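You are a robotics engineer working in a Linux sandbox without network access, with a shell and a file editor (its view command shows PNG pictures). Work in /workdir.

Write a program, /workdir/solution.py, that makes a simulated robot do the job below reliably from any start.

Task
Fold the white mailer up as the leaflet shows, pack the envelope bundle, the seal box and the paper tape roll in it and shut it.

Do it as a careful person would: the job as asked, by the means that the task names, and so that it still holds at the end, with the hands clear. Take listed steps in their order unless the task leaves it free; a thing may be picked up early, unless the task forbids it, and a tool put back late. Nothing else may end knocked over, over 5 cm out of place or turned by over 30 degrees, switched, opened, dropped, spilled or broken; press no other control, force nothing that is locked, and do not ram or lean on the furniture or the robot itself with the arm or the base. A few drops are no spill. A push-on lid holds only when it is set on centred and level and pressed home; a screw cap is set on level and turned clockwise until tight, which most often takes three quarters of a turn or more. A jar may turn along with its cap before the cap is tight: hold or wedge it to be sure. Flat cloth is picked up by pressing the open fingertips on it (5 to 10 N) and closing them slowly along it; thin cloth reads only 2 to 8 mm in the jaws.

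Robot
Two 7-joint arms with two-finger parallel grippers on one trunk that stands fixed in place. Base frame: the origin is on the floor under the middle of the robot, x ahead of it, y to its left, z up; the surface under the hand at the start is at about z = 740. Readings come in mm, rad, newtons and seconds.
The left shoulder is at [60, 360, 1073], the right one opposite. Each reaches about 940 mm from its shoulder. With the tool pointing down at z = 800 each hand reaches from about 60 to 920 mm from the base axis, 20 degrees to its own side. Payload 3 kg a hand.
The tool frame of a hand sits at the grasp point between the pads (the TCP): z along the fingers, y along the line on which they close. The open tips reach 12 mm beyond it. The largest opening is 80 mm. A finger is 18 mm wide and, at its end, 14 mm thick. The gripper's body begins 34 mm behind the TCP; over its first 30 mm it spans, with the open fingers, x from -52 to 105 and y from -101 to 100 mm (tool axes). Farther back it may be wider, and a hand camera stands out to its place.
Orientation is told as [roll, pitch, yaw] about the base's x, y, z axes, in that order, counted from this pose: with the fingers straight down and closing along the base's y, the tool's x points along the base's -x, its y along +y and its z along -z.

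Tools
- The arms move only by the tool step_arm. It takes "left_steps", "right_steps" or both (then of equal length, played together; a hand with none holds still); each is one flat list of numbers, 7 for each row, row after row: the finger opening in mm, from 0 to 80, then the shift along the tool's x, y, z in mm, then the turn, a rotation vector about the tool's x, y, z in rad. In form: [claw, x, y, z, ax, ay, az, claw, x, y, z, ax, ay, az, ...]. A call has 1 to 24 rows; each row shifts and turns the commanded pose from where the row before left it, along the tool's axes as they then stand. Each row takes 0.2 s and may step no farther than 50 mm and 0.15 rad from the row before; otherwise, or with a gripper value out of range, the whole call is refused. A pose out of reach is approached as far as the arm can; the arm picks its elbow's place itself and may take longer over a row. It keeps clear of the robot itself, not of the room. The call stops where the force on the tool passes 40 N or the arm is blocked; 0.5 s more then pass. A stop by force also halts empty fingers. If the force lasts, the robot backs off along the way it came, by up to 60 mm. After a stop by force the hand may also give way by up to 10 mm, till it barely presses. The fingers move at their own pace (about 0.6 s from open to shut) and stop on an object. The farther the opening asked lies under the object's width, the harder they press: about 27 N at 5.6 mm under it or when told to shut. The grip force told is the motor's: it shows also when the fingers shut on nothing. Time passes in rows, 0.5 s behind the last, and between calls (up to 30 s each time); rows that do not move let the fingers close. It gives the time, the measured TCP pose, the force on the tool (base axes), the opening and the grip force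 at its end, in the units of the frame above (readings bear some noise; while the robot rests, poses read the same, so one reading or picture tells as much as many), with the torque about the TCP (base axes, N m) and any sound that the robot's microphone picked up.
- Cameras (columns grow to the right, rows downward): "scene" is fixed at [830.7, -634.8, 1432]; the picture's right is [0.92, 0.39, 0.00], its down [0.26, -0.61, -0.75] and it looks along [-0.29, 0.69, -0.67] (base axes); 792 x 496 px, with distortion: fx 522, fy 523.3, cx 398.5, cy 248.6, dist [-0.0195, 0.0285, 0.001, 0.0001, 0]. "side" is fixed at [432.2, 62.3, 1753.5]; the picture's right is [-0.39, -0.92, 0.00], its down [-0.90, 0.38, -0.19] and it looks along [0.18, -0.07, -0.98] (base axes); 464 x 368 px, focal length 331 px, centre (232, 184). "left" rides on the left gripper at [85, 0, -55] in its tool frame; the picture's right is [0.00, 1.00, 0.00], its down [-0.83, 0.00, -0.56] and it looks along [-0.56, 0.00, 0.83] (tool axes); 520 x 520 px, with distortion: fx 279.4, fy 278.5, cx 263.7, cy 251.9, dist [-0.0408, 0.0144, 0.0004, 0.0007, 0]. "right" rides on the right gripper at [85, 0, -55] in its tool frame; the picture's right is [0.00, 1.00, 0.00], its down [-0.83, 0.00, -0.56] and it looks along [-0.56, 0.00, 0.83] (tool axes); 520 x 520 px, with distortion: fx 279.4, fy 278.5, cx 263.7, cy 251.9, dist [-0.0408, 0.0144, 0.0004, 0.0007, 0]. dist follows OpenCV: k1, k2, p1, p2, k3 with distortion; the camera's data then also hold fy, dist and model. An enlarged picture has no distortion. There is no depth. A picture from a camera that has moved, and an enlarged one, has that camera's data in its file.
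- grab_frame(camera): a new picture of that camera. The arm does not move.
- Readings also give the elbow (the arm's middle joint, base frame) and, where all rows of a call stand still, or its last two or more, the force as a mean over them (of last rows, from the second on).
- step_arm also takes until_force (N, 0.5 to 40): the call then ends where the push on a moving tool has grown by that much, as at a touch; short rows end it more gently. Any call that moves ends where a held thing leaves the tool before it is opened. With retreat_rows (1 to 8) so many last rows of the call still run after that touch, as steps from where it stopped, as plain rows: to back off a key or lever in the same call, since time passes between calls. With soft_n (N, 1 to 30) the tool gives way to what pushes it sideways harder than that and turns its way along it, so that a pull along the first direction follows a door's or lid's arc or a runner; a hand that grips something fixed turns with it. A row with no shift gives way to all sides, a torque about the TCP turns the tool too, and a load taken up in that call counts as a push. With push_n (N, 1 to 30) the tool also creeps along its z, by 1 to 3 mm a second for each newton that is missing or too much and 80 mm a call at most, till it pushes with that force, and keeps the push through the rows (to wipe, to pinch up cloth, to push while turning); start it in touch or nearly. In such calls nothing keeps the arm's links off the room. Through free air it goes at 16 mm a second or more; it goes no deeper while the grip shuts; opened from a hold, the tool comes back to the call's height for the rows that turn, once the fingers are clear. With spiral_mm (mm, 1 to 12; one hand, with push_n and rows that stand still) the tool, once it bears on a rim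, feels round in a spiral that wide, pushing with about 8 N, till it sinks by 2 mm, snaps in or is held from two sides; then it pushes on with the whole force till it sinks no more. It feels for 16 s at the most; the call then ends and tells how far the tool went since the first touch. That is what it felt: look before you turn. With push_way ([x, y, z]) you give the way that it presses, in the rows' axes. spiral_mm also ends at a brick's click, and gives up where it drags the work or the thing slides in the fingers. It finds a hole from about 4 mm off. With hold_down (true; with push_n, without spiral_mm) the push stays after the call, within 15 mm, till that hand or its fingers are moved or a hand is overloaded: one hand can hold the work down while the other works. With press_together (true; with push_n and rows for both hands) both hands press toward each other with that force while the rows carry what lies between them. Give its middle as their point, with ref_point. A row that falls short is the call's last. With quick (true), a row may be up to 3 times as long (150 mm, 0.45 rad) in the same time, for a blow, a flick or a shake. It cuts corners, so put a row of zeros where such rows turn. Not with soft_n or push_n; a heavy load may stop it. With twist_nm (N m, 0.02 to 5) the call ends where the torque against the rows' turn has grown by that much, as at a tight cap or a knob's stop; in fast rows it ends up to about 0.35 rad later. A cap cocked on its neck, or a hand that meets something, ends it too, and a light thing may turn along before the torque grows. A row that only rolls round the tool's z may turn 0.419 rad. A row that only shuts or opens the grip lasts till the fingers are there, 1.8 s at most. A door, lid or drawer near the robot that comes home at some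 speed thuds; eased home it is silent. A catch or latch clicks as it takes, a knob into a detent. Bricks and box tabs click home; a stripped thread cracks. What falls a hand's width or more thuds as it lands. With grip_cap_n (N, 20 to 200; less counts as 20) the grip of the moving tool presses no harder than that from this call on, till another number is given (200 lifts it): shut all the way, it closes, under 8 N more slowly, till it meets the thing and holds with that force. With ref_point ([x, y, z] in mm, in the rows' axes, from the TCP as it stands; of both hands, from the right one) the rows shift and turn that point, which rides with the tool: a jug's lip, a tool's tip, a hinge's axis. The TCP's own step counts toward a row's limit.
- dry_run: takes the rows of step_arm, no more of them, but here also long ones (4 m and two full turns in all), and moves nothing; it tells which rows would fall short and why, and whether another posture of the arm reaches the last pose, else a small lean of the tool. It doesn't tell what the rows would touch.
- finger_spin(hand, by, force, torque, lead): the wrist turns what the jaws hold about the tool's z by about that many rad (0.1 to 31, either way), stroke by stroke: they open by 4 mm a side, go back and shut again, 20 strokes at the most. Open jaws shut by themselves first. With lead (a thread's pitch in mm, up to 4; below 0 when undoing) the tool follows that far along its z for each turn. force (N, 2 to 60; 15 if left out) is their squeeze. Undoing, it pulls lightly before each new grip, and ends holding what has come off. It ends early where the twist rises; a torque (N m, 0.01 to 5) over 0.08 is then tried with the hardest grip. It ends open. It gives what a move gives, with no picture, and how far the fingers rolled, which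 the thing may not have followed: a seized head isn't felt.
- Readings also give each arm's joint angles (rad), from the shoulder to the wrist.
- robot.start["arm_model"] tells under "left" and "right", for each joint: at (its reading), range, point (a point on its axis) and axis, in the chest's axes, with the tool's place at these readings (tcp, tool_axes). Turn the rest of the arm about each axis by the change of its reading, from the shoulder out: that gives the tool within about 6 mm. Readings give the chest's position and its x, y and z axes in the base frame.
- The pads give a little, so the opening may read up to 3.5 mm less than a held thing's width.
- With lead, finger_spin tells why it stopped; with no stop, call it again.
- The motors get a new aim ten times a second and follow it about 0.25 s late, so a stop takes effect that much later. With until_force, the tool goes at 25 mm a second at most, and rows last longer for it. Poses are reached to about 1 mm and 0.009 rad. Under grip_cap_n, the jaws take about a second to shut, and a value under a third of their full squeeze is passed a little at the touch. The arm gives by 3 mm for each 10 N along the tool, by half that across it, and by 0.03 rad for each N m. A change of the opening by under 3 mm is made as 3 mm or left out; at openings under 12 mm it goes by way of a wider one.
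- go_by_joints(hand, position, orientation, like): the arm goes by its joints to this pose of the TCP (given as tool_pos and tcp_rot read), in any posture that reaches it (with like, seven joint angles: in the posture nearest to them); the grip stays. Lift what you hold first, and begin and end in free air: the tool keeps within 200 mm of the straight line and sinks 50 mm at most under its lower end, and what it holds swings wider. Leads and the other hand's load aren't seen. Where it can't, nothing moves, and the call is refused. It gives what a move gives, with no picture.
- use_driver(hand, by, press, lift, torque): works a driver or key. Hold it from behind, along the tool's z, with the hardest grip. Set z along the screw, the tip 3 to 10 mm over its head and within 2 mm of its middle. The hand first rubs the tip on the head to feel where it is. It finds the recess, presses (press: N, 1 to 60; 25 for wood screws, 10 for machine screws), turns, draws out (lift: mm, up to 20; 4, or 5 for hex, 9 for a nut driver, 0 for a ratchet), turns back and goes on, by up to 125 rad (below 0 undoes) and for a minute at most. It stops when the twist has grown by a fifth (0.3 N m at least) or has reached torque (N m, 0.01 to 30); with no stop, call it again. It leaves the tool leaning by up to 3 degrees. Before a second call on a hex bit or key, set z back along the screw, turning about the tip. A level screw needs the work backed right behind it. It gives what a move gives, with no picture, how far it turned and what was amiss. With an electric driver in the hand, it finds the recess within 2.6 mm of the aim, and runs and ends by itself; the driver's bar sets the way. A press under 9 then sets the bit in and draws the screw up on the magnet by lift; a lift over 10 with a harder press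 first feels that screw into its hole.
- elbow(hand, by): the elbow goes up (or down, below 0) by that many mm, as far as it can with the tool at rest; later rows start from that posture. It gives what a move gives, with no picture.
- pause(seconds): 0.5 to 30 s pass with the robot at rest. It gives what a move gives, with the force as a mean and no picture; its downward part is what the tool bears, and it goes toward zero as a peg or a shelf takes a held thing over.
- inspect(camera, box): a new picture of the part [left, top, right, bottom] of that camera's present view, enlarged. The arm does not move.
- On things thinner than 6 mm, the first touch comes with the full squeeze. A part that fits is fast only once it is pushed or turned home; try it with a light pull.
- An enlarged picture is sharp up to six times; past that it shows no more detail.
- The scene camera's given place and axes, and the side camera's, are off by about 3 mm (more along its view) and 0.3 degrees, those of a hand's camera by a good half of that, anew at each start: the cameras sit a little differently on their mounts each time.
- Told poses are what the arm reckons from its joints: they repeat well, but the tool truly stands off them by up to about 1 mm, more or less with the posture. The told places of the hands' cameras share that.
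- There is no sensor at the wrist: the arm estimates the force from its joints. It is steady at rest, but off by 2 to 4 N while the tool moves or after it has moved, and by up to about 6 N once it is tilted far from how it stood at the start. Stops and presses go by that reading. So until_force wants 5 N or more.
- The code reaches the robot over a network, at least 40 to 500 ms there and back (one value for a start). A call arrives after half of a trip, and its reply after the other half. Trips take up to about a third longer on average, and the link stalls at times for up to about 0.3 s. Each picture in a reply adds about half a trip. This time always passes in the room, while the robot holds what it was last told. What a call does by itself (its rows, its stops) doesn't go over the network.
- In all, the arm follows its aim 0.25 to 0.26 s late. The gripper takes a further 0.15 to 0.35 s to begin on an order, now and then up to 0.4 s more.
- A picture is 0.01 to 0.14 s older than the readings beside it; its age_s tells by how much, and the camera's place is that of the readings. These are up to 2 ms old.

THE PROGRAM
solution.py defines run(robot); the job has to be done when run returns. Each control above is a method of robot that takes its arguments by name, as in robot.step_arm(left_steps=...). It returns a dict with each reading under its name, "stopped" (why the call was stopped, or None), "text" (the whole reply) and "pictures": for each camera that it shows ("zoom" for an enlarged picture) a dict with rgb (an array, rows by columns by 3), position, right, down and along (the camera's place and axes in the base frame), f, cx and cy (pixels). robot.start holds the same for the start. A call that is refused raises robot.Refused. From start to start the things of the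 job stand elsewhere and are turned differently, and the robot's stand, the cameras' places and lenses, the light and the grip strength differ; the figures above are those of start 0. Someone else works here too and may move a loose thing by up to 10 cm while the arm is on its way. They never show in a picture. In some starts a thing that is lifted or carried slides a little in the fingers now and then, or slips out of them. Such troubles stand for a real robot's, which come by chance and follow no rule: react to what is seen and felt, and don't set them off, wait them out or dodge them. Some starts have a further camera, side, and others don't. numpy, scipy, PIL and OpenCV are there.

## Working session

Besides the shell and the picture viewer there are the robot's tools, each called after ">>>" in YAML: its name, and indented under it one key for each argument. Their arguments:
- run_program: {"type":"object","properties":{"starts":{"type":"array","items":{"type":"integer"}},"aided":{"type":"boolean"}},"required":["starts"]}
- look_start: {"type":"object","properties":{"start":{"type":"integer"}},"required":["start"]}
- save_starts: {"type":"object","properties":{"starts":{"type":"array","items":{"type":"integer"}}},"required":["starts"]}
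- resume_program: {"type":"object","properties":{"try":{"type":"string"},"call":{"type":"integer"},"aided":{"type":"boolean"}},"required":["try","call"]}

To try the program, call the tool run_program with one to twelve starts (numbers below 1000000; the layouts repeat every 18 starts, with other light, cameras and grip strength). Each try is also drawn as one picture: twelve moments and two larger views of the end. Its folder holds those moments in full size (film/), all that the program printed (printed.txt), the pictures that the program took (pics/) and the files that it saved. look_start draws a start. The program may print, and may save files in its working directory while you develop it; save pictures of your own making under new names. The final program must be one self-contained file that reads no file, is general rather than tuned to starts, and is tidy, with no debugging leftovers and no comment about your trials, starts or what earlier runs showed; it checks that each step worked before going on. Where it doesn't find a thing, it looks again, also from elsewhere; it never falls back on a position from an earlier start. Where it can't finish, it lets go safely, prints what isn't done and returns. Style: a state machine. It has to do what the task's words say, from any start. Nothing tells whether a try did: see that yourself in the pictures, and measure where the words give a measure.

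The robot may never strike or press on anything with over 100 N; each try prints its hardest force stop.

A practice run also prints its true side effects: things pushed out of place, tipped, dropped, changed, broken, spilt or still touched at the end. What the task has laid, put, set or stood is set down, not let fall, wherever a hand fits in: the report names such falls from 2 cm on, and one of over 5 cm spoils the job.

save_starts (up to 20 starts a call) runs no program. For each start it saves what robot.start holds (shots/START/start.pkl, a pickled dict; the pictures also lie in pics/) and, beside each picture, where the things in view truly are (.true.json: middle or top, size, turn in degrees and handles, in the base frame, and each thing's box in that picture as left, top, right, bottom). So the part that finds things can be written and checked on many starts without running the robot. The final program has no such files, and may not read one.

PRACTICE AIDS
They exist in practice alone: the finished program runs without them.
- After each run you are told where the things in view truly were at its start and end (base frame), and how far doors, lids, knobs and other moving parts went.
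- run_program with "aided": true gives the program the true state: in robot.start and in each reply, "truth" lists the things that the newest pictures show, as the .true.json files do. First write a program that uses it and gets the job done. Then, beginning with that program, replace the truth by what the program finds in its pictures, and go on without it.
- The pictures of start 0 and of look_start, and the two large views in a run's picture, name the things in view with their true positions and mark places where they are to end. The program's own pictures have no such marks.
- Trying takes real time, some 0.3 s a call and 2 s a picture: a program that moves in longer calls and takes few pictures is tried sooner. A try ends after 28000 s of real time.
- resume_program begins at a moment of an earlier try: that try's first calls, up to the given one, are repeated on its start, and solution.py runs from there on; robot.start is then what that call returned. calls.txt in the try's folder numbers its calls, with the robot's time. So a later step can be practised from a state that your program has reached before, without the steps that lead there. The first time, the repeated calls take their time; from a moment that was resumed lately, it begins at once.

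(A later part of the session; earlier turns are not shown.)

```bash
cd /workdir; cat src/c_eyes.py; ls runs | tail -15; cat dev/B dev/P dev/res.py dev/mk2.sh
```

```text
# ---------------------------------------------------------------- seeing

CAMERA = vec(85, 0, -55)                                    # the hand camera's place and axes in the tool frame
CAMERA_AXES = np.array([[0, 1, 0], [-cos(34), 0, -sin(34)], [-sin(34), 0, cos(34)]]).T
CELL = 2.0                                                  # the map of the table: its cell size and corner
MAP_CORNER = vec(200, -720)
MAP_POINTS = np.stack([*np.meshgrid(np.arange(200, 1000, CELL), np.arange(-720, 600, CELL), indexing='ij'),
                       np.full((400, 660), TABLE)], -1)
SURE, LIKELY, STILL_THERE = 0.62, 0.45, 0.3                 # shares of the mailer's edges that have to be found


def dot(a, b):
    return np.sum(a * b, -1)


def ramp(value, zero, one):
    return np.clip((value - zero) / (one - zero), 0, 1)


def map_at(chart, points):
    cells = np.round((points[..., :2] - MAP_CORNER) / CELL).astype(int)
    return chart[np.clip(cells[..., 0], 0, chart.shape[0] - 1), np.clip(cells[..., 1], 0, chart.shape[1] - 1)]


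def map_of(outlines):
    """The cells of the map that these outlines cover."""
    chart = np.zeros(MAP_POINTS.shape[:2], np.uint8)
    for outline in outlines:
        cv2.fillPoly(chart, [np.round((outline[:, :2] - MAP_CORNER) / CELL)[:, ::-1].astype(np.int32)], 1)
    return chart > 0


def distance_to(chart):
    return cv2.distanceTransform((~chart).astype(np.uint8), cv2.DIST_L2, 5).clip(0, 500) * CELL


def hand_boxes(opening, own):
    """Boxes round the parts of a hand (tool frame); a hand's own camera only sees its fingers and palm."""
    half = opening / 2
    boxes = [((-13, half - 3, -12), (13, half + 20, 15)), ((-13, half - 3, -38), (13, half + 30, -6))]
    boxes += [((x0, -y1, z0), (x1, -y0, z1)) for (x0, y0, z0), (x1, y1, z1) in boxes] + [((-24, -105, -60), (24, 105, -30))]
    if not own:
        boxes += [((-36, -105, -116), (36, 105, -50)), ((-56, -26, -90), (112, 26, -44)), ((-60, -60, -330), (60, 60, -110))]
    return np.array(boxes)


class View:
    """A picture from a hand's camera, with its colours counted in multiples of the table's green."""

    def __init__(self, picture, hand, hands, green):
        self.picture, self.hand, self.hands = picture, hand, hands
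        self.colours = (cv2.GaussianBlur(picture['rgb'].astype(np.float32), (0, 0), 0.7) + 6) / (green + 6).astype(np.float32)
        self.mount(np.zeros(6))

    def mount(self, error):
        """Correct the camera's told place by its mounting error: a shift (mm) and a turn (degrees) in tool axes."""
        R = self.hands[self.hand].R
        told = np.column_stack([self.picture[name] for name in ('right', 'down', 'along')])
        self.eye, self.axes = self.picture['position'] + R @ error[:3], rot(R @ error[3:], 1) @ told

    def pixels(self, points):
        local, picture = (points - self.eye) @ self.axes, self.picture
        x, y = (local[..., i] / np.maximum(local[..., 2], 1) for i in (0, 1))
        k1, k2, p1, p2, k3 = picture.get('dist', np.zeros(5))
        r2 = np.minimum(x * x + y * y, 4)
        gain = 1 + r2 * (k1 + r2 * (k2 + r2 * k3))
        x, y = x * gain + 2 * p1 * x * y + p2 * (r2 + 2 * x * x), y * gain + p1 * (r2 + 2 * y * y) + 2 * p2 * x * y
        return picture['cx'] + picture['f'] * x, picture['cy'] + picture.get('fy', picture['f']) * y

    def sample(self, points):
        """The colours at a two-dimensional array of points."""
        x, y = (np.float32(part - 0.5) for part in self.pixels(points))
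        return cv2.remap(self.colours, x, y, cv2.INTER_LINEAR, borderMode=cv2.BORDER_REPLICATE)

    def shows(self, points):
        """Which points lie in the picture with no hand in front of them."""
        x, y = self.pixels(points)
        rows, columns = self.colours.shape[:2]
        clear = (x > 3) & (x < columns - 3) & (y > 3) & (y < rows - 3)
        for hand, pose in self.hands.items():
            start, rays = (self.eye - pose.p) @ pose.R, (points - self.eye) @ pose.R + 1e-9
            for low, high in hand_boxes(pose.opening, hand == self.hand):
                a, b = (low - start) / rays, (high - start) / rays
                enter, leave = np.minimum(a, b).max(-1), np.maximum(a, b).min(-1)
                clear &= (enter > leave) | (enter > 1) | (leave < 0)
        return clear

    def on_plane(self, points, height=TABLE):
        """Where the rays through these points meet a level plane."""
        rays = points - self.eye
        return self.eye + rays * ((height - self.eye[2]) / np.minimum(rays[..., 2:], -1e-3))


def tint(colours):
    """Red and blue against green, as logarithms: the table has (0, 0) in any light."""
    logs = np.log(colours)
    return logs[..., 0] - logs[..., 1], logs[..., 2] - logs[..., 1]


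def greenness(colours):
    return ramp(np.hypot(*tint(colours)), 0.2, 0.1) * ramp(colours[..., 1], 0.25, 0.4)


def whiteness(colours):
    red, blue = tint(colours)
    return ramp(np.hypot(red - 0.27, blue - 0.13), 0.16, 0.08) * ramp(colours[..., 1], 0.6, 0.9)


def table_green(rgb):
    red, green, blue = rgb.reshape(-1, 3).T.astype(float)
    greenish = (green > 1.17 * red) & (green > 1.02 * blue) & (green > 45)
    return np.median(rgb.reshape(-1, 3)[greenish], 0) if greenish.mean() > 0.03 else None


# Found edges of one view: the numbers of their samples, and in the camera's axes the normals of the planes of sight
# in which they lie. `lift` says which face of the card makes the edge. `hits` and `tried` count the samples found
# and looked for, with those that fall on one spot of the picture counted once.
Edges = namedtuple('Edges', 'view samples planes lift hits tried')


def find_edges(view, mailer, bare, reach):
    """Look within `reach` of the model for its outline against the bare table and for brown cuts against white."""
    place, outward, normal = mailer.edges()
    rays = unit(place - view.eye)
    across = unit(np.cross(rays, np.cross(outward, normal)))
    flanks = place + across * vec(3, -3)[:, None, None]
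    on_card = np.isfinite(mailer.first_hit(view.eye, flanks))
    shown = view.shows(flanks).all(0) & (mailer.first_hit(view.eye, place + outward * 0.7) > 0.985)
    on_table = ~on_card & map_at(bare, view.on_plane(flanks))
    cuts = np.flatnonzero(shown & ~on_table.any(0) & EDGE_CUT & (dot(outward, rays) < -0.35))
    flank, outline = np.nonzero(on_table & shown)
    samples = np.concatenate([outline, cuts])
    if not len(samples):
        return Edges(view, samples, np.zeros((0, 3)), np.zeros(0), 0, 0)
    across = across[samples] * np.concatenate([1 - 2 * flank, np.ones(len(cuts))])[:, None]
    is_outline = np.arange(len(samples)) < len(outline)
    lift = is_outline * np.sign(dot(normal[samples], across)) * CARD / 2
    middle = place[samples] + normal[samples] * lift[:, None]

    step, wide = 0.5, 5
    offsets = np.arange(-round(reach / step) - wide - 1, round(reach / step) + wide + 2) * step
    colours = view.sample(middle[:, None] + across[:, None] * offsets[:, None])

    def beside(values, by):
        return values[:, wide + by:values.shape[1] - wide + by]

    pale, blue = colours[..., 0] - colours[..., 1], colours[..., 2]
    falling = (beside(pale, -2) - beside(pale, 2)) / 0.14 * beside(greenness(colours), wide)
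    valley = (1 - beside(blue, 0) / np.minimum(beside(blue, -wide), beside(blue, wide))) / 0.14
    strength = np.where(is_outline[:, None], falling, valley)
    best = 1 + np.argmax(strength[:, 1:-1], 1)
    before, peak, after = (strength[np.arange(len(best)), best + by] for by in (-1, 0, 1))
    found = (peak > 1) & (peak >= before) & (peak >= after)
    offset = offsets[wide + best] + step / 2 * (after - before) / np.maximum(2 * peak - before - after, 1e-6)
    sight = unit(middle + across * offset[:, None] - view.eye)
    planes = unit(across - sight * dot(across, sight)[:, None]) @ view.axes
    spots = rays[samples] * np.linalg.norm(mailer.origin + EZ * 40 - view.eye)
    weights = 1 / np.maximum(0, 1 - cdist(spots, spots) / 6).sum(1)
    return Edges(view, samples[found], planes[found], lift[found], weights[found].sum(), weights.sum())


def edge_gaps(mailer, found):
    """How far (mm) the model's edges lie from the found ones."""
    place, _, normal = mailer.edges()
    return np.concatenate([dot((place[e.samples] + normal[e.samples] * e.lift[:, None] - e.view.eye) @ e.view.axes, e.planes)
                           for e in found])


def support(views, mailer, bare, reach=2.5):
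    """How well the pictures bear the model out: a score, and the share of its edges that are found."""
    found = [find_edges(view, mailer, bare, reach) for view in views]
    hits, tried = sum(e.hits for e in found), sum(e.tried for e in found)
    return 1.5 * hits - 0.5 * tried, hits / max(tried, 1)


def fit(views, mailer, bare, slack, reaches=(6, 3, 2)):
    """Refine the mailer's place and the folds named in `slack` (name -> likely error in degrees)."""
    def model(x):
        return Mailer(*x[:3], mailer.folds | dict(zip(slack, x[3:])))

    def errors(x, found, scale):
        gaps = edge_gaps(model(x), found)
        return np.concatenate([scale * np.sign(gaps) * np.sqrt(np.log1p((gaps / scale) ** 2)), (x - guess) / spread])

    guess = vec(*mailer.origin[:2], mailer.yaw, *[mailer.folds[name] for name in slack])
    spread, x = vec(30, 30, 15, *slack.values()), guess
    for reach in reaches:
        found = [find_edges(view, model(x), bare, reach) for view in views]
        x = least_squares(errors, x, args=(found, reach / 3), x_scale=spread, ftol=1e-4, max_nfev=12).x
    return model(x)


def best_of(views, mailers, bare):
    """The mailer that the pictures bear out best; the first one, if they show no difference."""
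    return mailers[np.argmax([support(views, mailer, bare)[0] + 1.5 * (i == 0) for i, mailer in enumerate(mailers)])]


def track(views, mailer, bare, before):
    """Measure the mailer. It should be about as given; `before` has the earlier angles of the folds just worked."""
    slack = {name: 15 if name in before else 2 for name, angle in mailer.folds.items() if name in before or abs(angle) > 2}
    expected, mailer = mailer.folds, fit(views, mailer, bare, slack, (10, 6, 3))
    if sum(abs(expected[name] - angle) > 30 for name, angle in before.items()) > 1:
        partly = [mailer.folded({name: angle + (expected[name] - angle) * share for name, angle in before.items()})
                  for share in np.linspace(0, 1, 41)]
        mailer = fit(views, best_of(views, [mailer, *partly], bare), bare, slack, (6, 3))
    for name, angle in before.items():
        lever = {'back wall': 220, 'lid': 160}.get(name, 130 if 'outer' in name else 60)
        angles = np.arange(min(angle - 6, expected[name] - 15), max(angle, expected[name]) + 20, np.degrees(4 / lever))
        mailer = best_of(views, [mailer] + [mailer.folded({name: angle}) for angle in angles], bare)
    return fit(views, mailer, bare, slack, (3, 2))


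def stamp(polygons, cell, half):
    image = np.zeros((2 * half + 1, 2 * half + 1), np.uint8)
    for polygon in polygons:
        cv2.fillPoly(image, [np.round((polygon[:, 1::-1] / cell + half) * 16).astype(np.int32)], 1, shift=4)
    return image


def ringed(shape, cells):
    """A pattern for matching: +1 on the shape, -1 on a ring round it."""
    wide = cv2.dilate(shape, cv2.getStructuringElement(cv2.MORPH_ELLIPSE, (2 * cells + 1, 2 * cells + 1)))
    return 2 * np.float32(shape) - wide


def level_grid(middle, cell, half):
    steps = np.arange(-half, half + 1) * cell
    return middle + np.stack([*np.meshgrid(steps, steps, indexing='ij'), np.zeros((len(steps), len(steps)))], -1)


def locate(views, mailer, radius, turns):
    """Search within `radius` of the mailer's supposed place, at each of `turns`, for white inside its edges
    and green outside them. The pictures are laid on level planes, each for the edges of that height;
    high edges sway, and count for less."""
    cell, half, free, layer = 4.0, 80, int(radius / 4), 12.0
    place, outward, _ = (part[::2] for part in mailer.edges())
    scores = np.zeros((len(turns), 2 * free + 1, 2 * free + 1), np.float32)
    for view in views:
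        outside = place + 8 * outward
        points = np.vstack([place - 6 * outward, outside[np.isinf(mailer.first_hit(view.eye, outside))]]) - mailer.origin
        levels = np.round(points[:, 2] / layer) * layer
        for level in np.unique(levels):
            grid = level_grid(mailer.origin + EZ * level, cell, half + free)
            colours = view.sample(grid)
            white = np.float32((whiteness(colours) - greenness(colours)) * view.shows(grid) / (1 + (level / 70) ** 2))
            for number in np.flatnonzero(levels == level):
                seen = white if number < len(place) else -2 * white
                for score, turn in zip(scores, turns):
                    row, column = (half + 0.5 + vec([cos(turn), -sin(turn)], [sin(turn), cos(turn)]) @ points[number, :2] / cell).astype(int)
                    score += seen[row:row + len(score), column:column + len(score)]
    turn, *shift = np.unravel_index(scores.argmax(), scores.shape)
    return mailer.at(Frame(*mailer.origin[:2] + (vec(*shift) - free) * cell, wrap(mailer.yaw + turns[turn])))


def likeness(thing, colours):
    red, blue = tint(colours)
    if thing.colour == 'red':
        return ramp(red, 0.5, 0.7) * ramp(blue, -0.3, -0.15)
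    if thing.colour == 'blue':
        return ramp(blue - red, 0.2, 0.35) * ramp(red, 0.15, 0.05)
    return ramp(red - blue, 0.3, 0.38) * ramp(red, 0.75, 0.65) * ramp(colours[..., 1], 0.35, 0.5)


def find_thing(view, thing, near, radius, base=0.0):
    """The frame of a thing that lies `base` over the table within `radius` of `near`, and how well it matches (to 1)."""
    cell = 1.0 if radius < 50 else 2.0
    half, free = int(76 / cell), int(radius / cell)
    middle = vec(*near[:2], TABLE + base + thing.height)
    grid = level_grid(middle, cell, half + free)
    seen = np.float32(likeness(thing, view.sample(grid)) * view.shows(grid))
    yaws = np.arange(0, 180, 2 if cell == 1 else 10) if thing.colour != 'blue' else [0]
    matches = []
    for yaw in yaws:
        top, mark = (vec(*outline) @ rot(EZ, yaw)[:, :2].T for outline in (thing.outline, thing.mark))
        foot = view.on_plane(top + middle - EZ * thing.height, middle[2]) - middle
        shape = stamp([cv2.convexHull(np.float32(np.vstack([top, foot])[:, :2]))[:, 0]], cell, half)
        pattern = ringed(shape, int(6 / cell)) - 2 * stamp([mark], cell, half)
        matches.append(cv2.matchTemplate(seen, pattern, cv2.TM_CCORR) / np.sum(pattern > 0))
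    matches = np.array(matches)
    weights = np.maximum(matches - matches.max() + 0.02, 0)
    turn, row, column = np.nonzero(weights)
    peak = np.unravel_index(matches.argmax(), matches.shape)
    offsets = np.column_stack([(row - peak[1]) * cell, (column - peak[2]) * cell, wrap(2 * (np.take(yaws, turn) - yaws[peak[0]])) / 2])
    mean = np.average(offsets, 0, weights[turn, row, column] * (np.abs(offsets) < 15).all(1))
    x, y = middle[:2] + (vec(*peak[1:]) - free) * cell + mean[:2]
    return Frame(x, y, yaws[peak[0]] + mean[2]), matches.max()


def spot_thing(views, thing, near, radius, base=0.0, least=0.58):
    """The best find in these views, or None."""
    finds = []
    for view in views:
        place, match = find_thing(view, thing, near, radius, base)
        if match > 0.2:
            finds.append(find_thing(view, thing, place.origin, 20, base))
    place, match = max(finds, key=lambda find: find[1], default=(None, 0))
    return place if match > least else None


class Eyes:
    """Takes the hands' pictures and knows how their cameras are mounted."""

    def __init__(self, arms):
        self.arms = arms
        self.errors = {hand: np.zeros(6) for hand in HANDS}
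        self.green = {hand: vec(88, 117, 98) for hand in HANDS}

    @staticmethod
    def viewpoint(target, heading, slant, distance):
        """From `distance` off toward `heading`, `slant` from straight above, with the target clear of the fingers."""
        R = attitude(heading, slant - 20)
        eye = target + distance * vec(sin(slant) * cos(heading), sin(slant) * sin(heading), cos(slant))
        return Pose(eye - R @ CAMERA, R, 80)

    def snap(self, hand, points=None):
        """A picture, enlarged round `points` if there are any."""
        if points is None:
            picture = self.arms.call('grab_frame', camera=hand)['pictures'][hand]
        else:
            pose, lens = self.arms.measured(hand), self.arms.robot.start['pictures'][hand]
            local = ((points - pose.p) @ pose.R - CAMERA) @ CAMERA_AXES
            pixels = local[:, :2] / np.maximum(local[:, 2:], 1) * lens['f'] + (lens['cx'], lens['cy'])
            size = vec(*lens['rgb'].shape[1::-1])
            corners = np.clip(pixels.min(0) - 30, 0, size - 90), np.clip(pixels.max(0) + 30, 90, size)
            picture = self.arms.call('inspect', camera=hand, box=[int(c) for c in np.concatenate(corners)])['pictures']['zoom']
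        green = table_green(picture['rgb'])
        self.green[hand] = self.green[hand] if green is None else green
        view = View(picture, hand, {name: self.arms.measured(name) for name in HANDS}, self.green[hand])
        view.mount(self.errors[hand])
        return view

    def calibrate(self, views, blank, bare):
        """Views of the flat blank from several headings show how each camera sits on its hand."""
        def gaps(x, found):
            self.errors = dict(zip(HANDS, x[3:].reshape(2, 6)))
            for view in views:
                view.mount(self.errors[view.hand])
            return np.concatenate([edge_gaps(blank.at(Frame(*x[:3])), found), x[3:] / np.tile(np.repeat([4, 0.4], 3), 2)])

        x = vec(*blank.origin[:2], blank.yaw, *self.errors['left'], *self.errors['right'])
        for reach in (6, 3, 2):
            found = [find_edges(view, blank.at(Frame(*x[:3])), bare, reach) for view in views]
            x = least_squares(gaps, x, args=(found,), loss='soft_l1', f_scale=0.6, ftol=1e-5).x
            gaps(x, found)
        return blank.at(Frame(*x[:3]))
051_start3
052_start1
052_start2
052_start4
052_start5
052_start7
052_start8
053_start108
053_start110
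053_start112
053_start113
053_start115
053_start116
053_start118
053_start120
#!/bin/sh
# brief log of a run dir
grep -v '^\[\|^   ~\|^STATE' /workdir/runs/$1*/log.txt -h | sed -E 's/array\(//; s/ +/ /g' | cut -c1-${2:-150}
#!/bin/sh
# part of a log: dev/P run fromcall tocall
awk -v a=$2 -v b=$3 '/^\[[0-9]+\]/{n=substr($1,2,length($1)-2)+0} n>=a&&n<=b' /workdir/runs/$1*/log.txt | grep -v 'feel_table\|look:\|stand_aside' | sed -E 's/ (bw|fw|[lr]fe|[lr]be|[lr]iw|[lr]ow|[lr]r)=(8[7-9]|9[0-2])\b//g; s/\.0\b//g; s/ +/ /g' | cut -c1-${4:-200}
# usage: res.py RUNDIR CALL [extra python] -> builds solution.py that restores the job at that call
import sys,pickle,base64,os
d,n=sys.argv[1],int(sys.argv[2]); f=open(f'/workdir/runs/{d}/rec.pkl','rb')
while True:
    kind,N,k=pickle.load(f)
    if kind=='state' and N==n: break
open('/workdir/dev/_res.py','w').write(f"{' '.join(sys.argv[3:])}\ndef run(robot):\n    job=Job(robot); restore(job,{base64.b64encode(pickle.dumps(k['job']))!r},{n}); job.run({k['name']!r})\n")
os.system('/workdir/dev/mk2.sh dev/_res.py'); print(k['name'])
#!/bin/sh
cd /workdir; cat src/[a-y]_*.py src/z_dev.py "$@" > solution.py; python3 -c "import ast;ast.parse(open('/workdir/solution.py').read())"
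```

```bash
cd /workdir; grep -n 'STATE\|PRINT\|STOP\|REFUSED' runs/053_start116/log.txt | sed -n '/STATE pack/,$p' | cut -c1-260 | head -70
```

```text
272:STATE pack @258 side=-1 held=('left', (-54, 20)) t=530
278:STATE pack @264 side=-1 held=None t=539
306:STATE pack @286 side=-1 held=None t=576
312:STATE pack @291 side=-1 held=None t=585
343:PRINT While packing the three things: the thing does not go into the mailer.
350:STATE pack @322 side=-1 held=None t=630
391:STATE pack @357 side=-1 held=None t=694
397:STATE pack @362 side=-1 held=None t=703
429:STATE pack @385 side=-1 held=None t=741
435:STATE pack @390 side=-1 held=None t=750
436:STATE wings @390 side=-1 held=None t=750
447:STATE wings @399 side=-1 held=('right', (40, -12)) t=764
460:STATE wings @411 side=-1 held=('right', (40, -12)) t=798
461:STATE wings @411 side=1 held=('right', (40, -12)) t=798
468:PRINT While folding the wings: a place is out of reach.
471:PRINT While folding the wings: a place is out of reach.
474:PRINT While folding the wings: a place is out of reach.
477:PRINT While folding the wings: a place is out of reach.
480:PRINT While folding the wings: a place is out of reach.
483:PRINT While folding the wings: a place is out of reach.
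486:PRINT While folding the wings: a place is out of reach.
489:PRINT While folding the wings: a place is out of reach.
492:PRINT While folding the wings: a place is out of reach.
495:PRINT While folding the wings: a place is out of reach.
498:PRINT While folding the wings: a place is out of reach.
501:PRINT While folding the wings: a place is out of reach.
504:PRINT While folding the wings: a place is out of reach.
507:PRINT While folding the wings: a place is out of reach.
509:PRINT Given up on getting over a trouble. Not done: folding the wings, folding the tuck, shutting the lid.
```

```bash
cd /workdir; sed -n '272,480p' runs/053_start116/log.txt | sed -E 's/ (bw|fw|[lr]fe|[lr]be|[lr]iw|[lr]ow|[lr]r)=(8[7-9]|9[0-2])\b//g; s/\.0\b//g; s/ +/ /g' | cut -c1-210 | awk 'NR<=120 || NR>185'; grep SURVEY runs/053_start116/log.txt
```

```text
STATE pack @258 side=-1 held=('left', (-54, 20)) t=530
[259] 532s let_go_front:1007 L[492 -66 786]F[-3 0 2]o50 | ([544, -120], -90, 0) liw=94 lr=85 l=7 
[260] 534s let_go_front:1008 L[468 -66 834]F[-2 0 -1]o50 | ([544, -120], -90, 0) liw=94 lr=85 l=7 
[261] 538s look:1464 L[ 492 22 1160]F[-4 -2 -1]o80 R[ 492 -260 1160]F[ 0 -1 -1]o80 | ([544, -120], -90, 0) liw=94 lr=85 l=7 
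[262] 539s look:1464 L[ 492 21 1160]F[-4 1 -1]o80 R[ 492 -261 1160]F[ 0 -1 -1]o80 | ([544, -120], -90, 0) liw=94 lr=85 l=7 
 TRACK [] share=0.81 0.3s d=(-0.7,0.4,0.6)/85/94
STATE pack @264 side=-1 held=None t=539
[265] 543s stand_aside:1540 R[ 450 -451 1030]F[0 0 0]o80 | ([544, -120], -90, 0) lr=85 l=7 
[266] 544s stand_aside:1540 R[ 450 -449 1030]F[ 0 -1 0]o80 | ([544, -120], -90, 0) lr=85 l=7 
[267] 549s hover:1188 L[542 233 816]F[-3 -1 1]o80 | ([544, -120], -90, 0) liw=94 lr=85 
[268] 550s hover:1188 L[542 233 816]F[-3 -1 1]o80 | ([544, -120], -90, 0) liw=94 lr=85 
[269] 550s hover:1188 L[542 233 815]F[-3 -2 1]o80 | ([544, -120], -90, 0) liw=94 lr=85 
 SPOT brown r=30 base=0 (array([544.3, 236.7]), 133) ([545, 236, 748], 132, 0)
[271] 552s pick:1196 L[540 232 781]F[-2 0 2]o80 | ([544, -120], -90, 0) liw=94 lr=85 
[272] 554s pick:1197 L[540 233 760]F[-1 -1 2]o80 | ([544, -120], -90, 0) liw=94 lr=85 
[273] 556s pick:1200 L[540 232 760]F[0 0 1]o55 | ([544, -120], -90, 0) liw=94 lr=85 
 ~ envelope bundle [544. 236. 777. 132. 0.]
[274] 557s pick:1201 L[539 232 788]F[-1 -1 0]o55 | ([544, -120], -90, 0) liw=94 lr=85 
 ~ envelope bundle [533. 130. 776. 90. 0.]
[275] 560s bring:1227 L[526 130 788]F[-2 -1 -1]o55 | ([544, -120], -90, 0) liw=94 lr=85 l=7 
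[276] 561s bring:1227 L[526 131 789]F[-1 0 -2]o55 | ([544, -120], -90, 0) liw=94 lr=85 l=7 
 ~ envelope bundle [533. 20. 777. 89. 1.]
[277] 562s bring:1228 L[527 20 788]F[-1 0 0]o55 | ([544, -120], -90, 0) liw=94 lr=85 l=7 
 ~ envelope bundle [ 543. -119. 822. 89. 1.]
[278] 564s lay:1237 L[ 537 -119 834]F[-2 0 0]o55 | ([544, -120], -90, 0) liw=94 lr=85 l=7 
 ~ envelope bundle [ 546. -120. 763. 89. 1.]
[279] 568s lay:1240 L[ 540 -120 774]F[-3 -1 0]o55 | ([544, -120], -90, 0) liw=94 lr=85 
 ~ envelope bundle [ 547. -120. 751. 89. 0.]
[280] 569s lay:1245 L[ 540 -120 774]F[-3 -1 0]o66 | ([544, -120], -90, 0) liw=94 lr=85 
[281] 570s lay:1246 L[ 534 -120 844]F[-2 0 2]o66 | ([544, -120], -90, 0) liw=94 lr=85 l=7 
[282] 574s look:1464 L[ 490 21 1159]F[-2 -2 0]o80 R[ 492 -260 1160]F[ 0 0 -1]o80 | ([544, -120], -90, 0) liw=94 lr=85 l=8 
[283] 575s look:1464 L[ 492 22 1160]F[-4 0 0]o80 R[ 492 -260 1160]F[ 0 -1 -1]o80 | ([544, -120], -90, 0) liw=94 lr=85 l=8 
[284] 576s go_by_joints left [-0.9 1. 1.9 2. -0.9 1.3 0. ] [-0.9 1. 1.9 2. -0.9 1.3 0. ] 
 TRACK [] share=0.77 0.2s d=(-0.5,0.6,0.6)/85/94
STATE pack @286 side=-1 held=None t=576
[287] 580s stand_aside:1540 L[ 449 210 1029]F[-2 0 0]o80 | ([544, -120], -90, 0) liw=94 lr=85 l=8 
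[288] 581s stand_aside:1540 L[ 450 210 1030]F[-2 1 1]o80 | ([544, -120], -90, 0) liw=94 lr=85 l=8 
[289] 584s inside:1514 R[ 566 -111 1005]F[-1 -1 0]o80 | ([544, -120], -90, 0) liw=94 lr=85 l=8 
[290] 585s inside:1514 R[ 567 -111 1005]F[-1 -1 0]o80 | ([544, -120], -90, 0) liw=94 lr=85 l=8 
 SPOT brown r=49 base=2 (array([ 545.5, -119.3]), 89) ([547, -120, 751], 89, 0)
STATE pack @291 side=-1 held=None t=585
[292] 588s go_by_joints right [-0.7 1. 1.6 1.8 -0.9 1.6 0.7] [-0.7 1.1 1.6 1.8 -1. 1.6 0.7] 
[293] 591s stand_aside:1540 R[ 451 -449 1030]F[ 0 -2 0]o80 | ([544, -120], -90, 0) lr=85 
[294] 592s stand_aside:1540 R[ 450 -450 1030]F[ 0 -2 0]o80 | ([544, -120], -90, 0) lr=85 
[295] 596s hover:1188 L[718 166 816]F[-2 1 1]o80 | ([544, -120], -90, 0) liw=94 lr=85 l=8 
[296] 596s hover:1188 L[716 169 815]F[-1 0 1]o80 | ([544, -120], -90, 0) liw=94 lr=85 l=8 
 SPOT red r=30 base=0 (array([716.5, 169.3]), 33) ([717, 168, 748], -147, 0)
[298] 598s pick:1196 L[715 171 780]F[-2 0 0]o66 | ([544, -120], -90, 0) liw=94 lr=85 l=8 
[299] 600s pick:1197 L[715 171 760]F[-2 0 0]o66 | ([544, -120], -90, 0) liw=94 lr=85 
[300] 601s pick:1200 L[715 171 760]F[-1 0 0]o38 | ([544, -120], -90, 0) liw=94 lr=85 
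 ~ seal box [ 717. 168. 776. -147. 0.]
[301] 602s pick:1201 L[715 171 788]F[-1 -1 0]o38 | ([544, -120], -90, 0) liw=94 lr=85 l=8 
 ~ seal box [530. 130. 776. -89. 0.]
[302] 605s bring:1227 L[526 130 788]F[-2 -1 0]o38 | ([544, -120], -90, 0) liw=94 lr=85 l=8 
[303] 606s bring:1227 L[526 130 788]F[-2 -1 0]o38 | ([544, -120], -90, 0) liw=94 lr=85 l=8 
 ~ seal box [532. 21. 776. -89. 0.]
[304] 608s bring:1228 L[528 21 788]F[-1 -1 1]o38 | ([544, -120], -90, 0) liw=94 lr=85 l=8 
 ~ envelope bundle [ 548. -167. 751. 81. 0.]
 ~ seal box [ 547. -119. 822. -89. 0.]
[305] 610s lay:1237 L[ 543 -119 834]F[-2 0 1]o38 | ([545, -167], -98, 0) liw=94 lr=85 l=9 
 ~ seal box [ 549. -120. 807. -89. 1.]
[306] 612s lay:1240 L[ 545 -121 819]F[-2 -1 2]o38 | ([546, -167], -98, 0) l=9 
 ~ seal box [545. 16. 774. -89. 0.]
[307] 614s lay:1242 L[541 16 786]F[-2 -1 0]o38 | ([546, -167], -98, 0) l=9 
 ~ seal box [534. 81. 775. -89. 0.]
[308] 616s put_down:1215 L[530 81 786]F[-1 0 1]o38 | ([546, -167], -98, 0) l=9 
[309] 617s put_down:1215 L[530 80 788]F[ 0 -1 2]o38 | ([546, -167], -98, 0) l=9 
 ~ seal box [534. 80. 748. -89. 0.]
[310] 619s put_down:1217 L[530 81 760]F[-3 -1 0]o38 | ([546, -167], -98, 0) l=9 
[311] 620s put_down:1218 L[530 80 760]F[-3 -1 0]o60 | ([546, -167], -98, 0) l=9 
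[312] 621s put_down:1219 L[530 81 810]F[-2 0 -2]o60 | ([546, -167], -98, 0) l=9 
PRINT While packing the three things: the thing does not go into the mailer.
[313] 624s back_off:1556 L[522 81 870]F[-2 0 -1]o80 | ([546, -167], -98, 0) l=9 
[314] 628s look:1464 L[ 493 20 1160]F[-3 0 0]o80 R[ 492 -260 1160]F[ 0 -2 -1]o80 | ([546, -167], -98, 0) l=9 
[315] 629s look:1464 L[ 492 22 1160]F[-2 0 1]o80 R[ 492 -261 1160]F[ 0 -1 -1]o80 | ([546, -167], -98, 0) l=9 
[316] 630s go_by_joints right [-1.7 1. 2.2 2.3 -0.7 1.3 -0.4] [-1.6 1.1 2.2 2.3 -0.7 1.3 -0.4] 
 TRACK [] share=0.33 0.3s d=(2.5,30.4,0) l=12/9
 TRACK [] share=0.81 0.2s d=(-1.4,0.4,0.4) 
STATE pack @322 side=-1 held=None t=630
[323] 640s stand_aside:1540 L[ 450 163 1030]F[-2 -2 1]o80 | ([546, -167], -98, 0) l=9 
[324] 641s stand_aside:1540 L[ 450 164 1031]F[-1 -1 1]o80 | ([546, -167], -98, 0) l=9 
[325] 644s inside:1514 R[ 567 -158 1005]F[ 1 0 -1]o80 | ([546, -167], -98, 0) l=9 
[326] 645s inside:1514 R[ 567 -158 1005]F[ 1 0 -2]o80 | ([546, -167], -98, 0) l=9 
 SPOT red r=49 base=19 None ([534, 80, 748], -89, 0)
[328] 647s go_by_joints right [-0.9 1. 1.6 1.9 -0.9 1.6 0.7] [-0.8 1.1 1.6 1.9 -1. 1.6 0.7] 
[329] 650s stand_aside:1540 R[ 451 -497 1030]F[-1 0 -1]o80 | ([546, -167], -98, 0) 
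[330] 651s stand_aside:1540 R[ 450 -496 1030]F[-1 -1 0]o80 | ([546, -167], -98, 0) 
[331] 655s hover:1188 L[715 171 815]F[-1 -2 1]o80 | ([546, -167], -98, 0) 
[332] 656s hover:1188 L[716 170 815]F[-1 0 0]o80 | ([546, -167], -98, 0) 
 SPOT red r=30 base=0 None ([534, 80, 748], -89, 0)
[334] 660s search:1502 L[ 697 181 1005]F[-2 1 0]o80 | ([546, -167], -98, 0) 
[335] 661s search:1502 L[ 698 181 1005]F[-2 0 1]o80 | ([546, -167], -98, 0) 
 SPOT red r=200 base=0 (array([535. , 81.1]), 91) ([534, 80, 748], -89, 0)
[337] 664s stand_aside:1540 R[ 450 -496 1030]F[-1 0 1]o80 | ([546, -167], -98, 0) 
[338] 664s stand_aside:1540 R[ 450 -496 1030]F[0 0 1]o80 | ([546, -167], -98, 0) 
[339] 668s hover:1188 L[533 83 815]F[-2 0 0]o80 | ([546, -167], -98, 0) l=9 
[340] 669s hover:1188 L[534 81 815]F[-2 1 0]o80 | ([546, -167], -98, 0) l=9 
 SPOT red r=30 base=0 (array([533.6, 81.1]), 91) ([534, 80, 748], -89, 0)
[342] 671s pick:1196 L[532 80 780]F[-3 0 0]o66 | ([546, -167], -98, 0) l=9 
[343] 673s pick:1197 L[532 80 760]F[-1 0 2]o66 | ([546, -167], -98, 0) l=9 
[344] 675s pick:1200 L[532 80 760]F[-1 0 2]o38 | ([546, -167], -98, 0) l=9 
 ~ seal box [535. 81. 777. -89. 0.]
[345] 676s pick:1201 L[533 81 788]F[-3 -1 -1]o38 | ([546, -167], -98, 0) l=9 
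 ~ seal box [566. 82. 776. -98. 0.]
[346] 678s bring:1227 L[564 83 788]F[-3 0 0]o38 | ([546, -167], -98, 0) l=9 
[347] 679s bring:1227 L[564 83 788]F[-3 0 1]o38 | ([546, -167], -98, 0) l=9 
 ~ seal box [550. -26. 777. -98. 0.]
[348] 681s bring:1228 L[548 -26 788]F[-1 1 1]o38 | ([546, -167], -98, 0) l=9 
 ~ envelope bundle [ 548. -193. 752. 73. 0.]
 ~ seal box [ 546. -167. 823. -97. 0.]
[349] 683s lay:1237 L[ 544 -166 834]F[-2 0 0]o38 | ([546, -193], -105, 0) l=9 
 ~ seal box [ 547. -167. 769. -98. 0.]
[350] 686s lay:1240 L[ 546 -167 780]F[-2 -1 2]o38 | ([546, -193], -105, 0) l=9 
[351] 687s lay:1245 L[ 546 -167 780]F[-2 -1 2]o50 | ([546, -193], -105, 0) l=9 
[352] 688s lay:1246 L[ 537 -165 846]F[-1 -1 -1]o50 | ([546, -193], -105, 0) l=9 
[353] 692s look:1464 L[ 494 -31 1161]F[-2 0 1]o80 R[ 494 -313 1159]F[ 0 -1 -1]o80 | ([546, -193], -105, 0) l=8 
[354] 693s look:1464 L[ 494 -32 1160]F[-2 0 0]o80 R[ 494 -313 1159]F[ 0 -1 -1]o80 | ([546, -193], -105, 0) l=8 
[355] 694s go_by_joints right [-1.8 1. 2.2 2.3 -0.7 1.4 -0.5] [-1.8 1.1 2.2 2.3 -0.7 1.4 -0.5] 
 TRACK [] share=0.78 0.3s d=(-1.1,1.6,0.6) 
STATE pack @357 side=-1 held=None t=694
[409] 795s look:1464 L[ 496 -70 1086]F[-1 1 2]o80 | ([550, -187], -101, 0) l=6 
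[410] 798s go_by_joints left [-0.6 1. 1.7 2. -1.2 1.2 0.6] [-0.6 1. 1.7 2. -1.1 1.2 0.5] 
 TRACK ['lw'] share=0.84 0.5s d=(-0.4,1.8,-0.2) fw=97/89
STATE wings @411 side=-1 held=('right', (40, -12)) t=798
STATE wings @411 side=1 held=('right', (40, -12)) t=798
 ~ envelope bundle [ 561. -187. 751. 80. 0.]
 ~ seal box [ 556. -163. 768. -90. 0.]
 ~ paper tape roll [ 551. -225. 762. 62. 34.]
[412] 800s let_go_front:1007 R[ 491 -214 786]F[1 0 0]o50 | ([558, -188], -98, 0) l=8 
[413] 802s let_go_front:1008 R[ 469 -210 833]F[ 1 0 -1]o50 | ([556, -188], -99, 0) lw=99 l=8 
[414] 803s look:1464 L[ 495 -71 1086]F[-1 1 1]o80 R[ 468 -210 852]F[0 1 0]o50 | ([556, -188], -99, 0) lw=99 l=8 
PRINT While folding the wings: a place is out of reach.
[415] 804s back_off:1556 R[ 469 -210 852]F[1 1 0]o75 | ([556, -188], -99, 0) lw=99 l=8 
[416] 805s look:1464 L[ 496 -71 1086]F[-1 1 1]o80 R[ 469 -210 852]F[1 1 0]o75 | ([556, -188], -99, 0) lw=99 l=8 
PRINT While folding the wings: a place is out of reach.
[417] 807s back_off:1556 R[ 469 -210 852]F[1 0 0]o80 | ([556, -188], -99, 0) lw=99 l=8 
[418] 808s look:1464 L[ 496 -71 1086]F[-1 1 1]o80 R[ 469 -210 852]F[1 1 0]o80 | ([556, -188], -99, 0) lw=99 l=8 
PRINT While folding the wings: a place is out of reach.
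[419] 809s back_off:1556 R[ 469 -210 852]F[1 0 0]o80 | ([556, -188], -99, 0) lw=99 l=8 
[420] 810s look:1464 L[ 496 -71 1086]F[-1 1 1]o80 R[ 469 -210 852]F[1 1 0]o80 | ([556, -188], -99, 0) lw=99 l=8 
PRINT While folding the wings: a place is out of reach.
[421] 811s back_off:1556 R[ 469 -210 852]F[1 1 0]o80 | ([556, -188], -99, 0) lw=99 l=8 
[422] 812s look:1464 L[ 496 -71 1086]F[-1 1 1]o80 R[ 469 -210 852]F[1 0 0]o80 | ([556, -188], -99, 0) lw=99 l=8 
PRINT While folding the wings: a place is out of reach.
  SURVEY d=(0.1,0.2,-0.5)  flat (590.0, -143.0, 0.0) up (545.0, -120.0, -90.0) {'left': (-1, 1), 'right': (1, -1)} {}
```

```bash
cd /workdir; for s in 113 ; do grep -B6 -A3 'PRINT While' runs/053_start$s/log.txt | sed -E 's/ (bw|fw|[lr]fe|[lr]be|[lr]iw|[lr]ow|[lr]r)=(8[7-9]|9[0-2])\b//g; s/\.0\b//g; s/ +/ /g' | cut -c1-230; done
```

```text
[365] 771s inside:1514 R[ 575 -63 1005]F[1 0 0]o80 | ([552, -69], -91, 0) l=7 
 SPOT blue r=49 base=35 (array([549.5, -77.2]), 0) ([549, -76, 784], -49, 0)
STATE pack @366 side=1 held=None t=771
STATE wings @366 side=1 held=None t=771
[367] 774s go_by_joints right [-0.6 1.1 1.5 1.7 -0.9 1.6 0.8] [-0.6 1. 1.5 1.7 -0.9 1.6 0.7] 
[368] 776s pinch_front:999 L[ 475 35 1006]F[-3 18 3]o50 | ([552, -69], -91, 0) l=7 
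PRINT While folding the wings: a place is out of reach.
[369] 780s look:1464 L[ 503 57 1161]F[-2 -3 -1]o80 R[ 497 -199 1166]F[0 0 0]o80 | ([552, -69], -91, 0) l=7 
PRINT While folding the wings: a place is out of reach.
[370] 782s look:1464 L[ 502 69 1160]F[-1 -2 2]o80 R[ 501 -211 1160]F[ 2 1 -1]o80 | ([552, -69], -91, 0) l=7 
[371] 783s look:1464 L[ 501 70 1160]F[-2 -3 0]o80 R[ 501 -213 1160]F[ 2 1 -1]o80 | ([552, -69], -91, 0) l=7 
[372] 785s go_by_joints right [-1.5 1. 2.1 2.3 -0.7 1.3 -0.3] [-1.5 1. 2.1 2.3 -0.7 1.3 -0.3] 
```

```bash
cd /workdir; for s in 118 120; do echo == $s; sed -n '/STATE shut/,$p' runs/053_start$s/log.txt | sed -E 's/ (bw|fw|[lr]fe|[lr]be|[lr]iw|[lr]ow|[lr]r)=(8[7-9]|9[0-2])\b//g; s/\.0\b//g; s/ +/ /g' | cut -c1-200; done
```

```text
== 118
STATE shut @472 side=1 held=None t=1003
[473] 1008s shut_lid:1156 R[643 -61 948]F[ 3 -4 0]o80 | ([543, -61], -90, 0) lw=97 l=-10 rw=99 t=60 
[474] 1009s shut_lid:1156 R[642 -61 948]F[ 2 -4 0]o80 | ([543, -61], -90, 0) lw=97 l=-10 rw=99 t=60 
[475] 1010s shut_lid:1157 R[635 -62 924]F[ 2 -4 -1]o80 | ([543, -61], -90, 0) lw=97 l=-10 rw=99 t=60 
[476] 1014s shut_lid:1158 R[570 -61 890]F[1 0 1]o48 | ([543, -61], -90, 0) lw=97 l=12 rw=99 t=111 
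[477] 1016s shut_lid:1159 R[550 -62 880]F[0 1 5]o38 | ([543, -61], -90, 0) lw=97 l=24 rw=99 t=116 
 ~ seal box [547. -63. 768. 91. 0.]
 ~ paper tape roll [545. -62. 784. 13. 0.]
[478] 1019s shut_lid:1160 R[520 -62 846]F[2 3 3]o39 | ([544, -62], -90, 0) lw=96 l=55 rw=99 t=116 
 ~ envelope bundle [549. -64. 751. 90. 0.]
[479] 1022s shut_lid:1161 R[517 -62 830]F[-1 0 3]o47 | ([544, -62], -90, 0) lw=96 l=67 rw=99 t=109 
 ~ envelope bundle [546. -66. 751. 88. 0.]
 ~ seal box [544. -65. 768. 88. 0.]
 ~ paper tape roll [541. -64. 784. 10. 0.]
[480] 1026s shut_lid:1166 R[502 -62 840]F[ 2 -2 0]o60 | ([540, -64], -92, 0) lw=96 l=68 rw=99 t=105 
[481] 1029s shut_lid:1167 R[498 -62 815]F[ 2 -3 6]o60 | ([540, -64], -92, 0) lw=96 l=92 rw=99 t=88 
[482] 1033s shut_lid:1168 | ([540, -64], -92, 0) lw=96 l=92 rw=99 t=88 
[483] 1035s shut_lid:1169 R[497 -62 874]F[ 0 -1 -1]o60 | ([540, -65], -92, 0) liw=93 lw=96 l=92 t=88 
[484] 1036s let_go:1536 L[542 32 842]F[-1 0 -2]o60 | ([539, -65], -92, 0) liw=93 lw=96 l=92 rw=99 t=88 
[485] 1040s look:1464 L[ 496 80 1119]F[-1 -1 1]o80 R[ 495 -204 1118]F[ 3 -1 -2]o80 | ([539, -65], -92, 0) liw=93 lw=96 l=92 rw=99 
[486] 1041s look:1464 L[ 496 80 1119]F[-1 -1 1]o80 R[ 496 -203 1118]F[ 4 -1 -1]o80 | ([539, -65], -92, 0) liw=93 lw=96 l=92 rw=99 
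[487] 1046s go_by_joints left [-1.1 1. 1.9 2.2 -0.9 1.2 -0. ] [-1.1 1. 1.9 2.2 -0.9 1.2 -0. ] 
 TRACK ['l', 't'] share=0.88 2.1s d=(-0.1,-0.4,0.7) l=84/92/87/93
STATE shut @489 side=1 held=None t=1046
[490] 1053s go_by_joints left [ 0.5 -0.2 0. 2.3 0.2 0.9 -0.8] [ 0.5 -0.2 0. 2.3 0.2 0.9 -0.8] 
[491] 1057s hold_rim:1122 L[540 27 840]F[0 0 0]o60 | ([539, -65], -92, 0) liw=93 lw=96 l=92 rw=99 t=88 
[492] 1058s hold_rim:1122 L[541 26 840]F[-1 0 -2]o60 | ([539, -65], -92, 0) liw=93 lw=96 l=92 rw=99 t=88 
 CONFIRM share=0.92 d=(-0.1,-0.4,0.7) l=84/92 t=91/88/87/93
[494] 1060s hold_rim:1124 L[541 26 815]F[ 0 0 -1]o60 | ([539, -65], -92, 0) liw=93 lw=96 l=92 rw=99 t=88 
[495] 1061s hold_rim:1125 L[542 27 814]F[-4 1 12]o60 | ([539, -65], -92, 0) liw=93 lw=96 l=92 rw=99 t=88 
[496] 1063s look:1464 R[ 470 -154 1020]F[ 4 1 -1]o80 | ([539, -65], -92, 0) liw=93 lw=96 l=92 rw=99 t=88 
[497] 1064s look:1464 R[ 471 -153 1020]F[ 3 1 -1]o80 | ([539, -65], -92, 0) liw=93 lw=96 l=92 rw=99 t=88 
 TRACK [] share=0.86 0.3s d=(0.4,-1.2,0.6) l=80/92!!/87/93
STATE shut @498 side=1 held=None t=1064
REFUSED step_arm was refused: -4.471650259929859 is not a number from 0 to 80
PRINT While shutting the lid: step_arm was refused: -4.471650259929859 is not a number from 0 to 80.
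[500] 1068s back_off:1556 L[541 59 855]F[ 0 -1 -1]o80 | ([538, -66], -91, 0) liw=93 lr=86 lw=96 l=92 rw=99 t=88 
[501] 1072s look:1464 L[ 486 73 1082]F[-1 0 0]o80 R[ 487 -206 1087]F[ 3 -1 -2]o80 | ([538, -66], -91, 0) liw=93 lr=86 lw=96 l=92 rw=99 
[502] 1073s look:1464 L[ 488 75 1088]F[-1 0 0]o80 R[ 489 -207 1089]F[ 3 -1 -2]o80 | ([538, -66], -91, 0) liw=93 lr=86 lw=96 l=92 rw=99 
[503] 1078s go_by_joints left [-1.1 1. 1.9 2.3 -1. 1.2 0. ] [-1.1 1. 1.9 2.3 -0.9 1.2 0. ] 
 TRACK ['l', 't'] share=0.88 1.0s d=(0.1,-0.6,0.1)/86/93
STATE shut @505 side=1 held=None t=1078
[506] 1083s stand_aside:1540 L[ 451 263 1030]F[0 0 1]o80 R[ 450 -396 1030]F[ 1 -1 -1]o80 | ([538, -66], -91, 0) lr=86 
[507] 1084s stand_aside:1540 L[ 450 264 1030]F[-1 0 1]o80 R[ 451 -397 1030]F[ 1 -1 0]o80 | ([538, -66], -91, 0) lr=86 
PRINT The mailer is folded, packed and shut.
== 120
STATE shut @423 side=-1 held=None t=867
[424] 872s shut_lid:1156 L[650 39 948]F[ 0 -2 0]o80 | ([549, 43], -91, 0) lw=99 l=-10 riw=96 rr=84 rw=98 t=60 
[425] 873s shut_lid:1156 L[650 39 948]F[ 0 -2 0]o80 | ([549, 43], -91, 0) lw=99 l=-10 riw=96 rr=84 rw=98 t=60 
[426] 874s shut_lid:1157 L[641 39 925]F[-2 -2 0]o80 | ([549, 43], -91, 0) lw=99 l=-10 riw=96 rr=84 rw=98 t=60 
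[427] 878s shut_lid:1158 L[577 40 891]F[ 0 -3 1]o49 | ([549, 43], -91, 0) lw=99 l=11 riw=96 rr=84 rw=98 t=110 
[428] 880s shut_lid:1159 L[556 40 880]F[ 0 -2 5]o38 | ([549, 43], -91, 0) lw=99 l=24 riw=96 rr=84 rw=98 t=116 
 ~ envelope bundle [559. 42. 751. 88. 0.]
 ~ seal box [553. 42. 768. -89. 0.]
 ~ paper tape roll [553. 44. 784. -62. 0.]
[429] 883s shut_lid:1160 L[525 41 847]F[-1 -1 5]o38 | ([553, 44], -92, 0) lw=99 l=59 riw=96 rr=84 rw=98 t=108 
[430] 885s shut_lid:1161 L[524 41 832]F[-3 2 6]o46 | ([553, 44], -92, 0) lw=99 l=68 riw=96 rr=84 rw=98 t=103 
 ~ envelope bundle [553. 45. 751. 89. 0.]
 ~ seal box [547. 45. 768. -87. 0.]
 ~ paper tape roll [546. 46. 784. -61. 0.]
[431] 889s shut_lid:1166 L[509 42 841]F[ 2 -1 2]o60 | ([547, 47], -91, 0) lw=99 l=68 riw=97 rr=82 rw=98 t=105 
[432] 892s shut_lid:1167 L[504 41 816]F[-1 2 5]o60 | ([546, 47], -91, 0) lw=99 l=92 riw=97 rr=82 rw=98 t=88 
[433] 896s shut_lid:1168 | ([546, 47], -91, 0) lw=99 l=92 riw=97 rr=82 rw=98 t=88 
[434] 897s shut_lid:1169 L[504 41 874]F[ 0 -1 0]o60 | ([546, 47], -91, 0) l=92 riw=97 rr=82 rw=98 t=88 
[435] 898s let_go:1536 R[547 -53 832]F[-1 -1 -1]o60 | ([546, 47], -91, 0) l=92 riw=97 rr=82 rw=98 t=88 
[436] 902s look:1464 L[ 503 182 1118]F[-1 0 0]o80 R[ 503 -100 1118]F[ 0 -1 0]o80 | ([546, 47], -91, 0) lw=99 l=92 riw=97 rr=82 rw=98 
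[437] 903s look:1464 L[ 503 183 1118]F[-2 -1 0]o80 R[ 502 -100 1120]F[ 0 -2 -1]o80 | ([546, 47], -91, 0) lw=99 l=92 riw=97 rr=82 rw=98 
[438] 907s go_by_joints right [-1.1 1. 2. 2.2 -0.9 1.2 -0.1] [-1.1 1. 2. 2.2 -0.9 1.3 -0. ] 
 TRACK ['l', 't'] share=0.88 2.6s d=(0,-1,0.3) l=81/92!!/82!!/97
STATE shut @440 side=-1 held=None t=907
[441] 915s go_by_joints right [ 0.5 -0.2 0. 2.3 0.2 0.9 -0.9] [ 0.5 -0.2 0. 2.3 0.2 0.9 -0.9] 
[442] 918s hold_rim:1122 R[546 -46 840]F[ 0 0 -1]o60 | ([546, 47], -91, 0) lw=99 l=92 riw=97 rr=82 rw=98 t=88 
[443] 919s hold_rim:1122 R[545 -47 841]F[ 0 0 -1]o60 | ([546, 47], -91, 0) lw=99 l=92 riw=97 rr=82 rw=98 t=88 
 CONFIRM share=0.75 d=(0,-1,0.3) l=81/92!! t=94/88/82/97
[445] 920s hold_rim:1124 R[545 -47 815]F[-1 -1 0]o60 | ([546, 47], -91, 0) lw=99 l=92 riw=97 rr=82 rw=98 t=88 
[446] 922s hold_rim:1125 R[546 -46 812]F[-3 -2 13]o60 | ([546, 47], -91, 0) lw=99 l=92 riw=97 rr=82 rw=98 t=88 
[447] 924s look:1464 L[ 477 134 1023]F[0 1 0]o80 | ([547, 47], -91, 0) lw=99 l=92 riw=97 rr=82 rw=98 t=88 
[448] 925s look:1464 L[ 478 133 1023]F[0 1 0]o80 | ([547, 47], -91, 0) lw=99 l=92 riw=97 rr=82 rw=98 t=88 
 TRACK [] share=0.89 0.3s d=(-0.9,-1,0.3) l=80/92!! t=94/88/82/97
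STATE shut @449 side=-1 held=None t=925
REFUSED step_arm was refused: -24.88555557734766 is not a number from 0 to 80
PRINT While shutting the lid: step_arm was refused: -24.88555557734766 is not a number from 0 to 80.
[451] 929s back_off:1556 R[545 -79 854]F[-1 0 -1]o80 | ([547, 48], -91, 0) lw=99 l=92 riw=97 rr=82 rw=98 t=88 
[452] 932s look:1464 L[ 495 188 1089]F[-2 0 0]o80 R[ 493 -92 1084]F[ 0 -2 0]o80 | ([547, 48], -91, 0) lw=99 l=92 riw=97 rr=82 rw=98 
[453] 933s look:1464 L[ 494 187 1089]F[-2 0 0]o80 R[ 495 -94 1090]F[ 0 0 -1]o80 | ([547, 48], -91, 0) lw=99 l=92 riw=97 rr=82 rw=98 
[454] 937s go_by_joints right [-1.1 1. 1.9 2.3 -0.9 1.2 -0. ] [-1.1 1. 1.9 2.3 -0.9 1.2 -0. ] 
 TRACK ['l', 't'] share=0.90 1.1s d=(-0.8,-1.7,0.3)/82!!/97/88
STATE shut @456 side=-1 held=None t=937
[457] 942s stand_aside:1540 L[ 450 375 1030]F[-1 -1 2]o80 R[ 451 -284 1030]F[0 0 0]o80 | ([547, 48], -91, 0) rr=82 
[458] 943s stand_aside:1540 L[ 450 377 1029]F[ 0 -1 2]o80 R[ 450 -283 1030]F[ 0 -1 0]o80 | ([547, 48], -91, 0) rr=82 
PRINT The mailer is folded, packed and shut.
```

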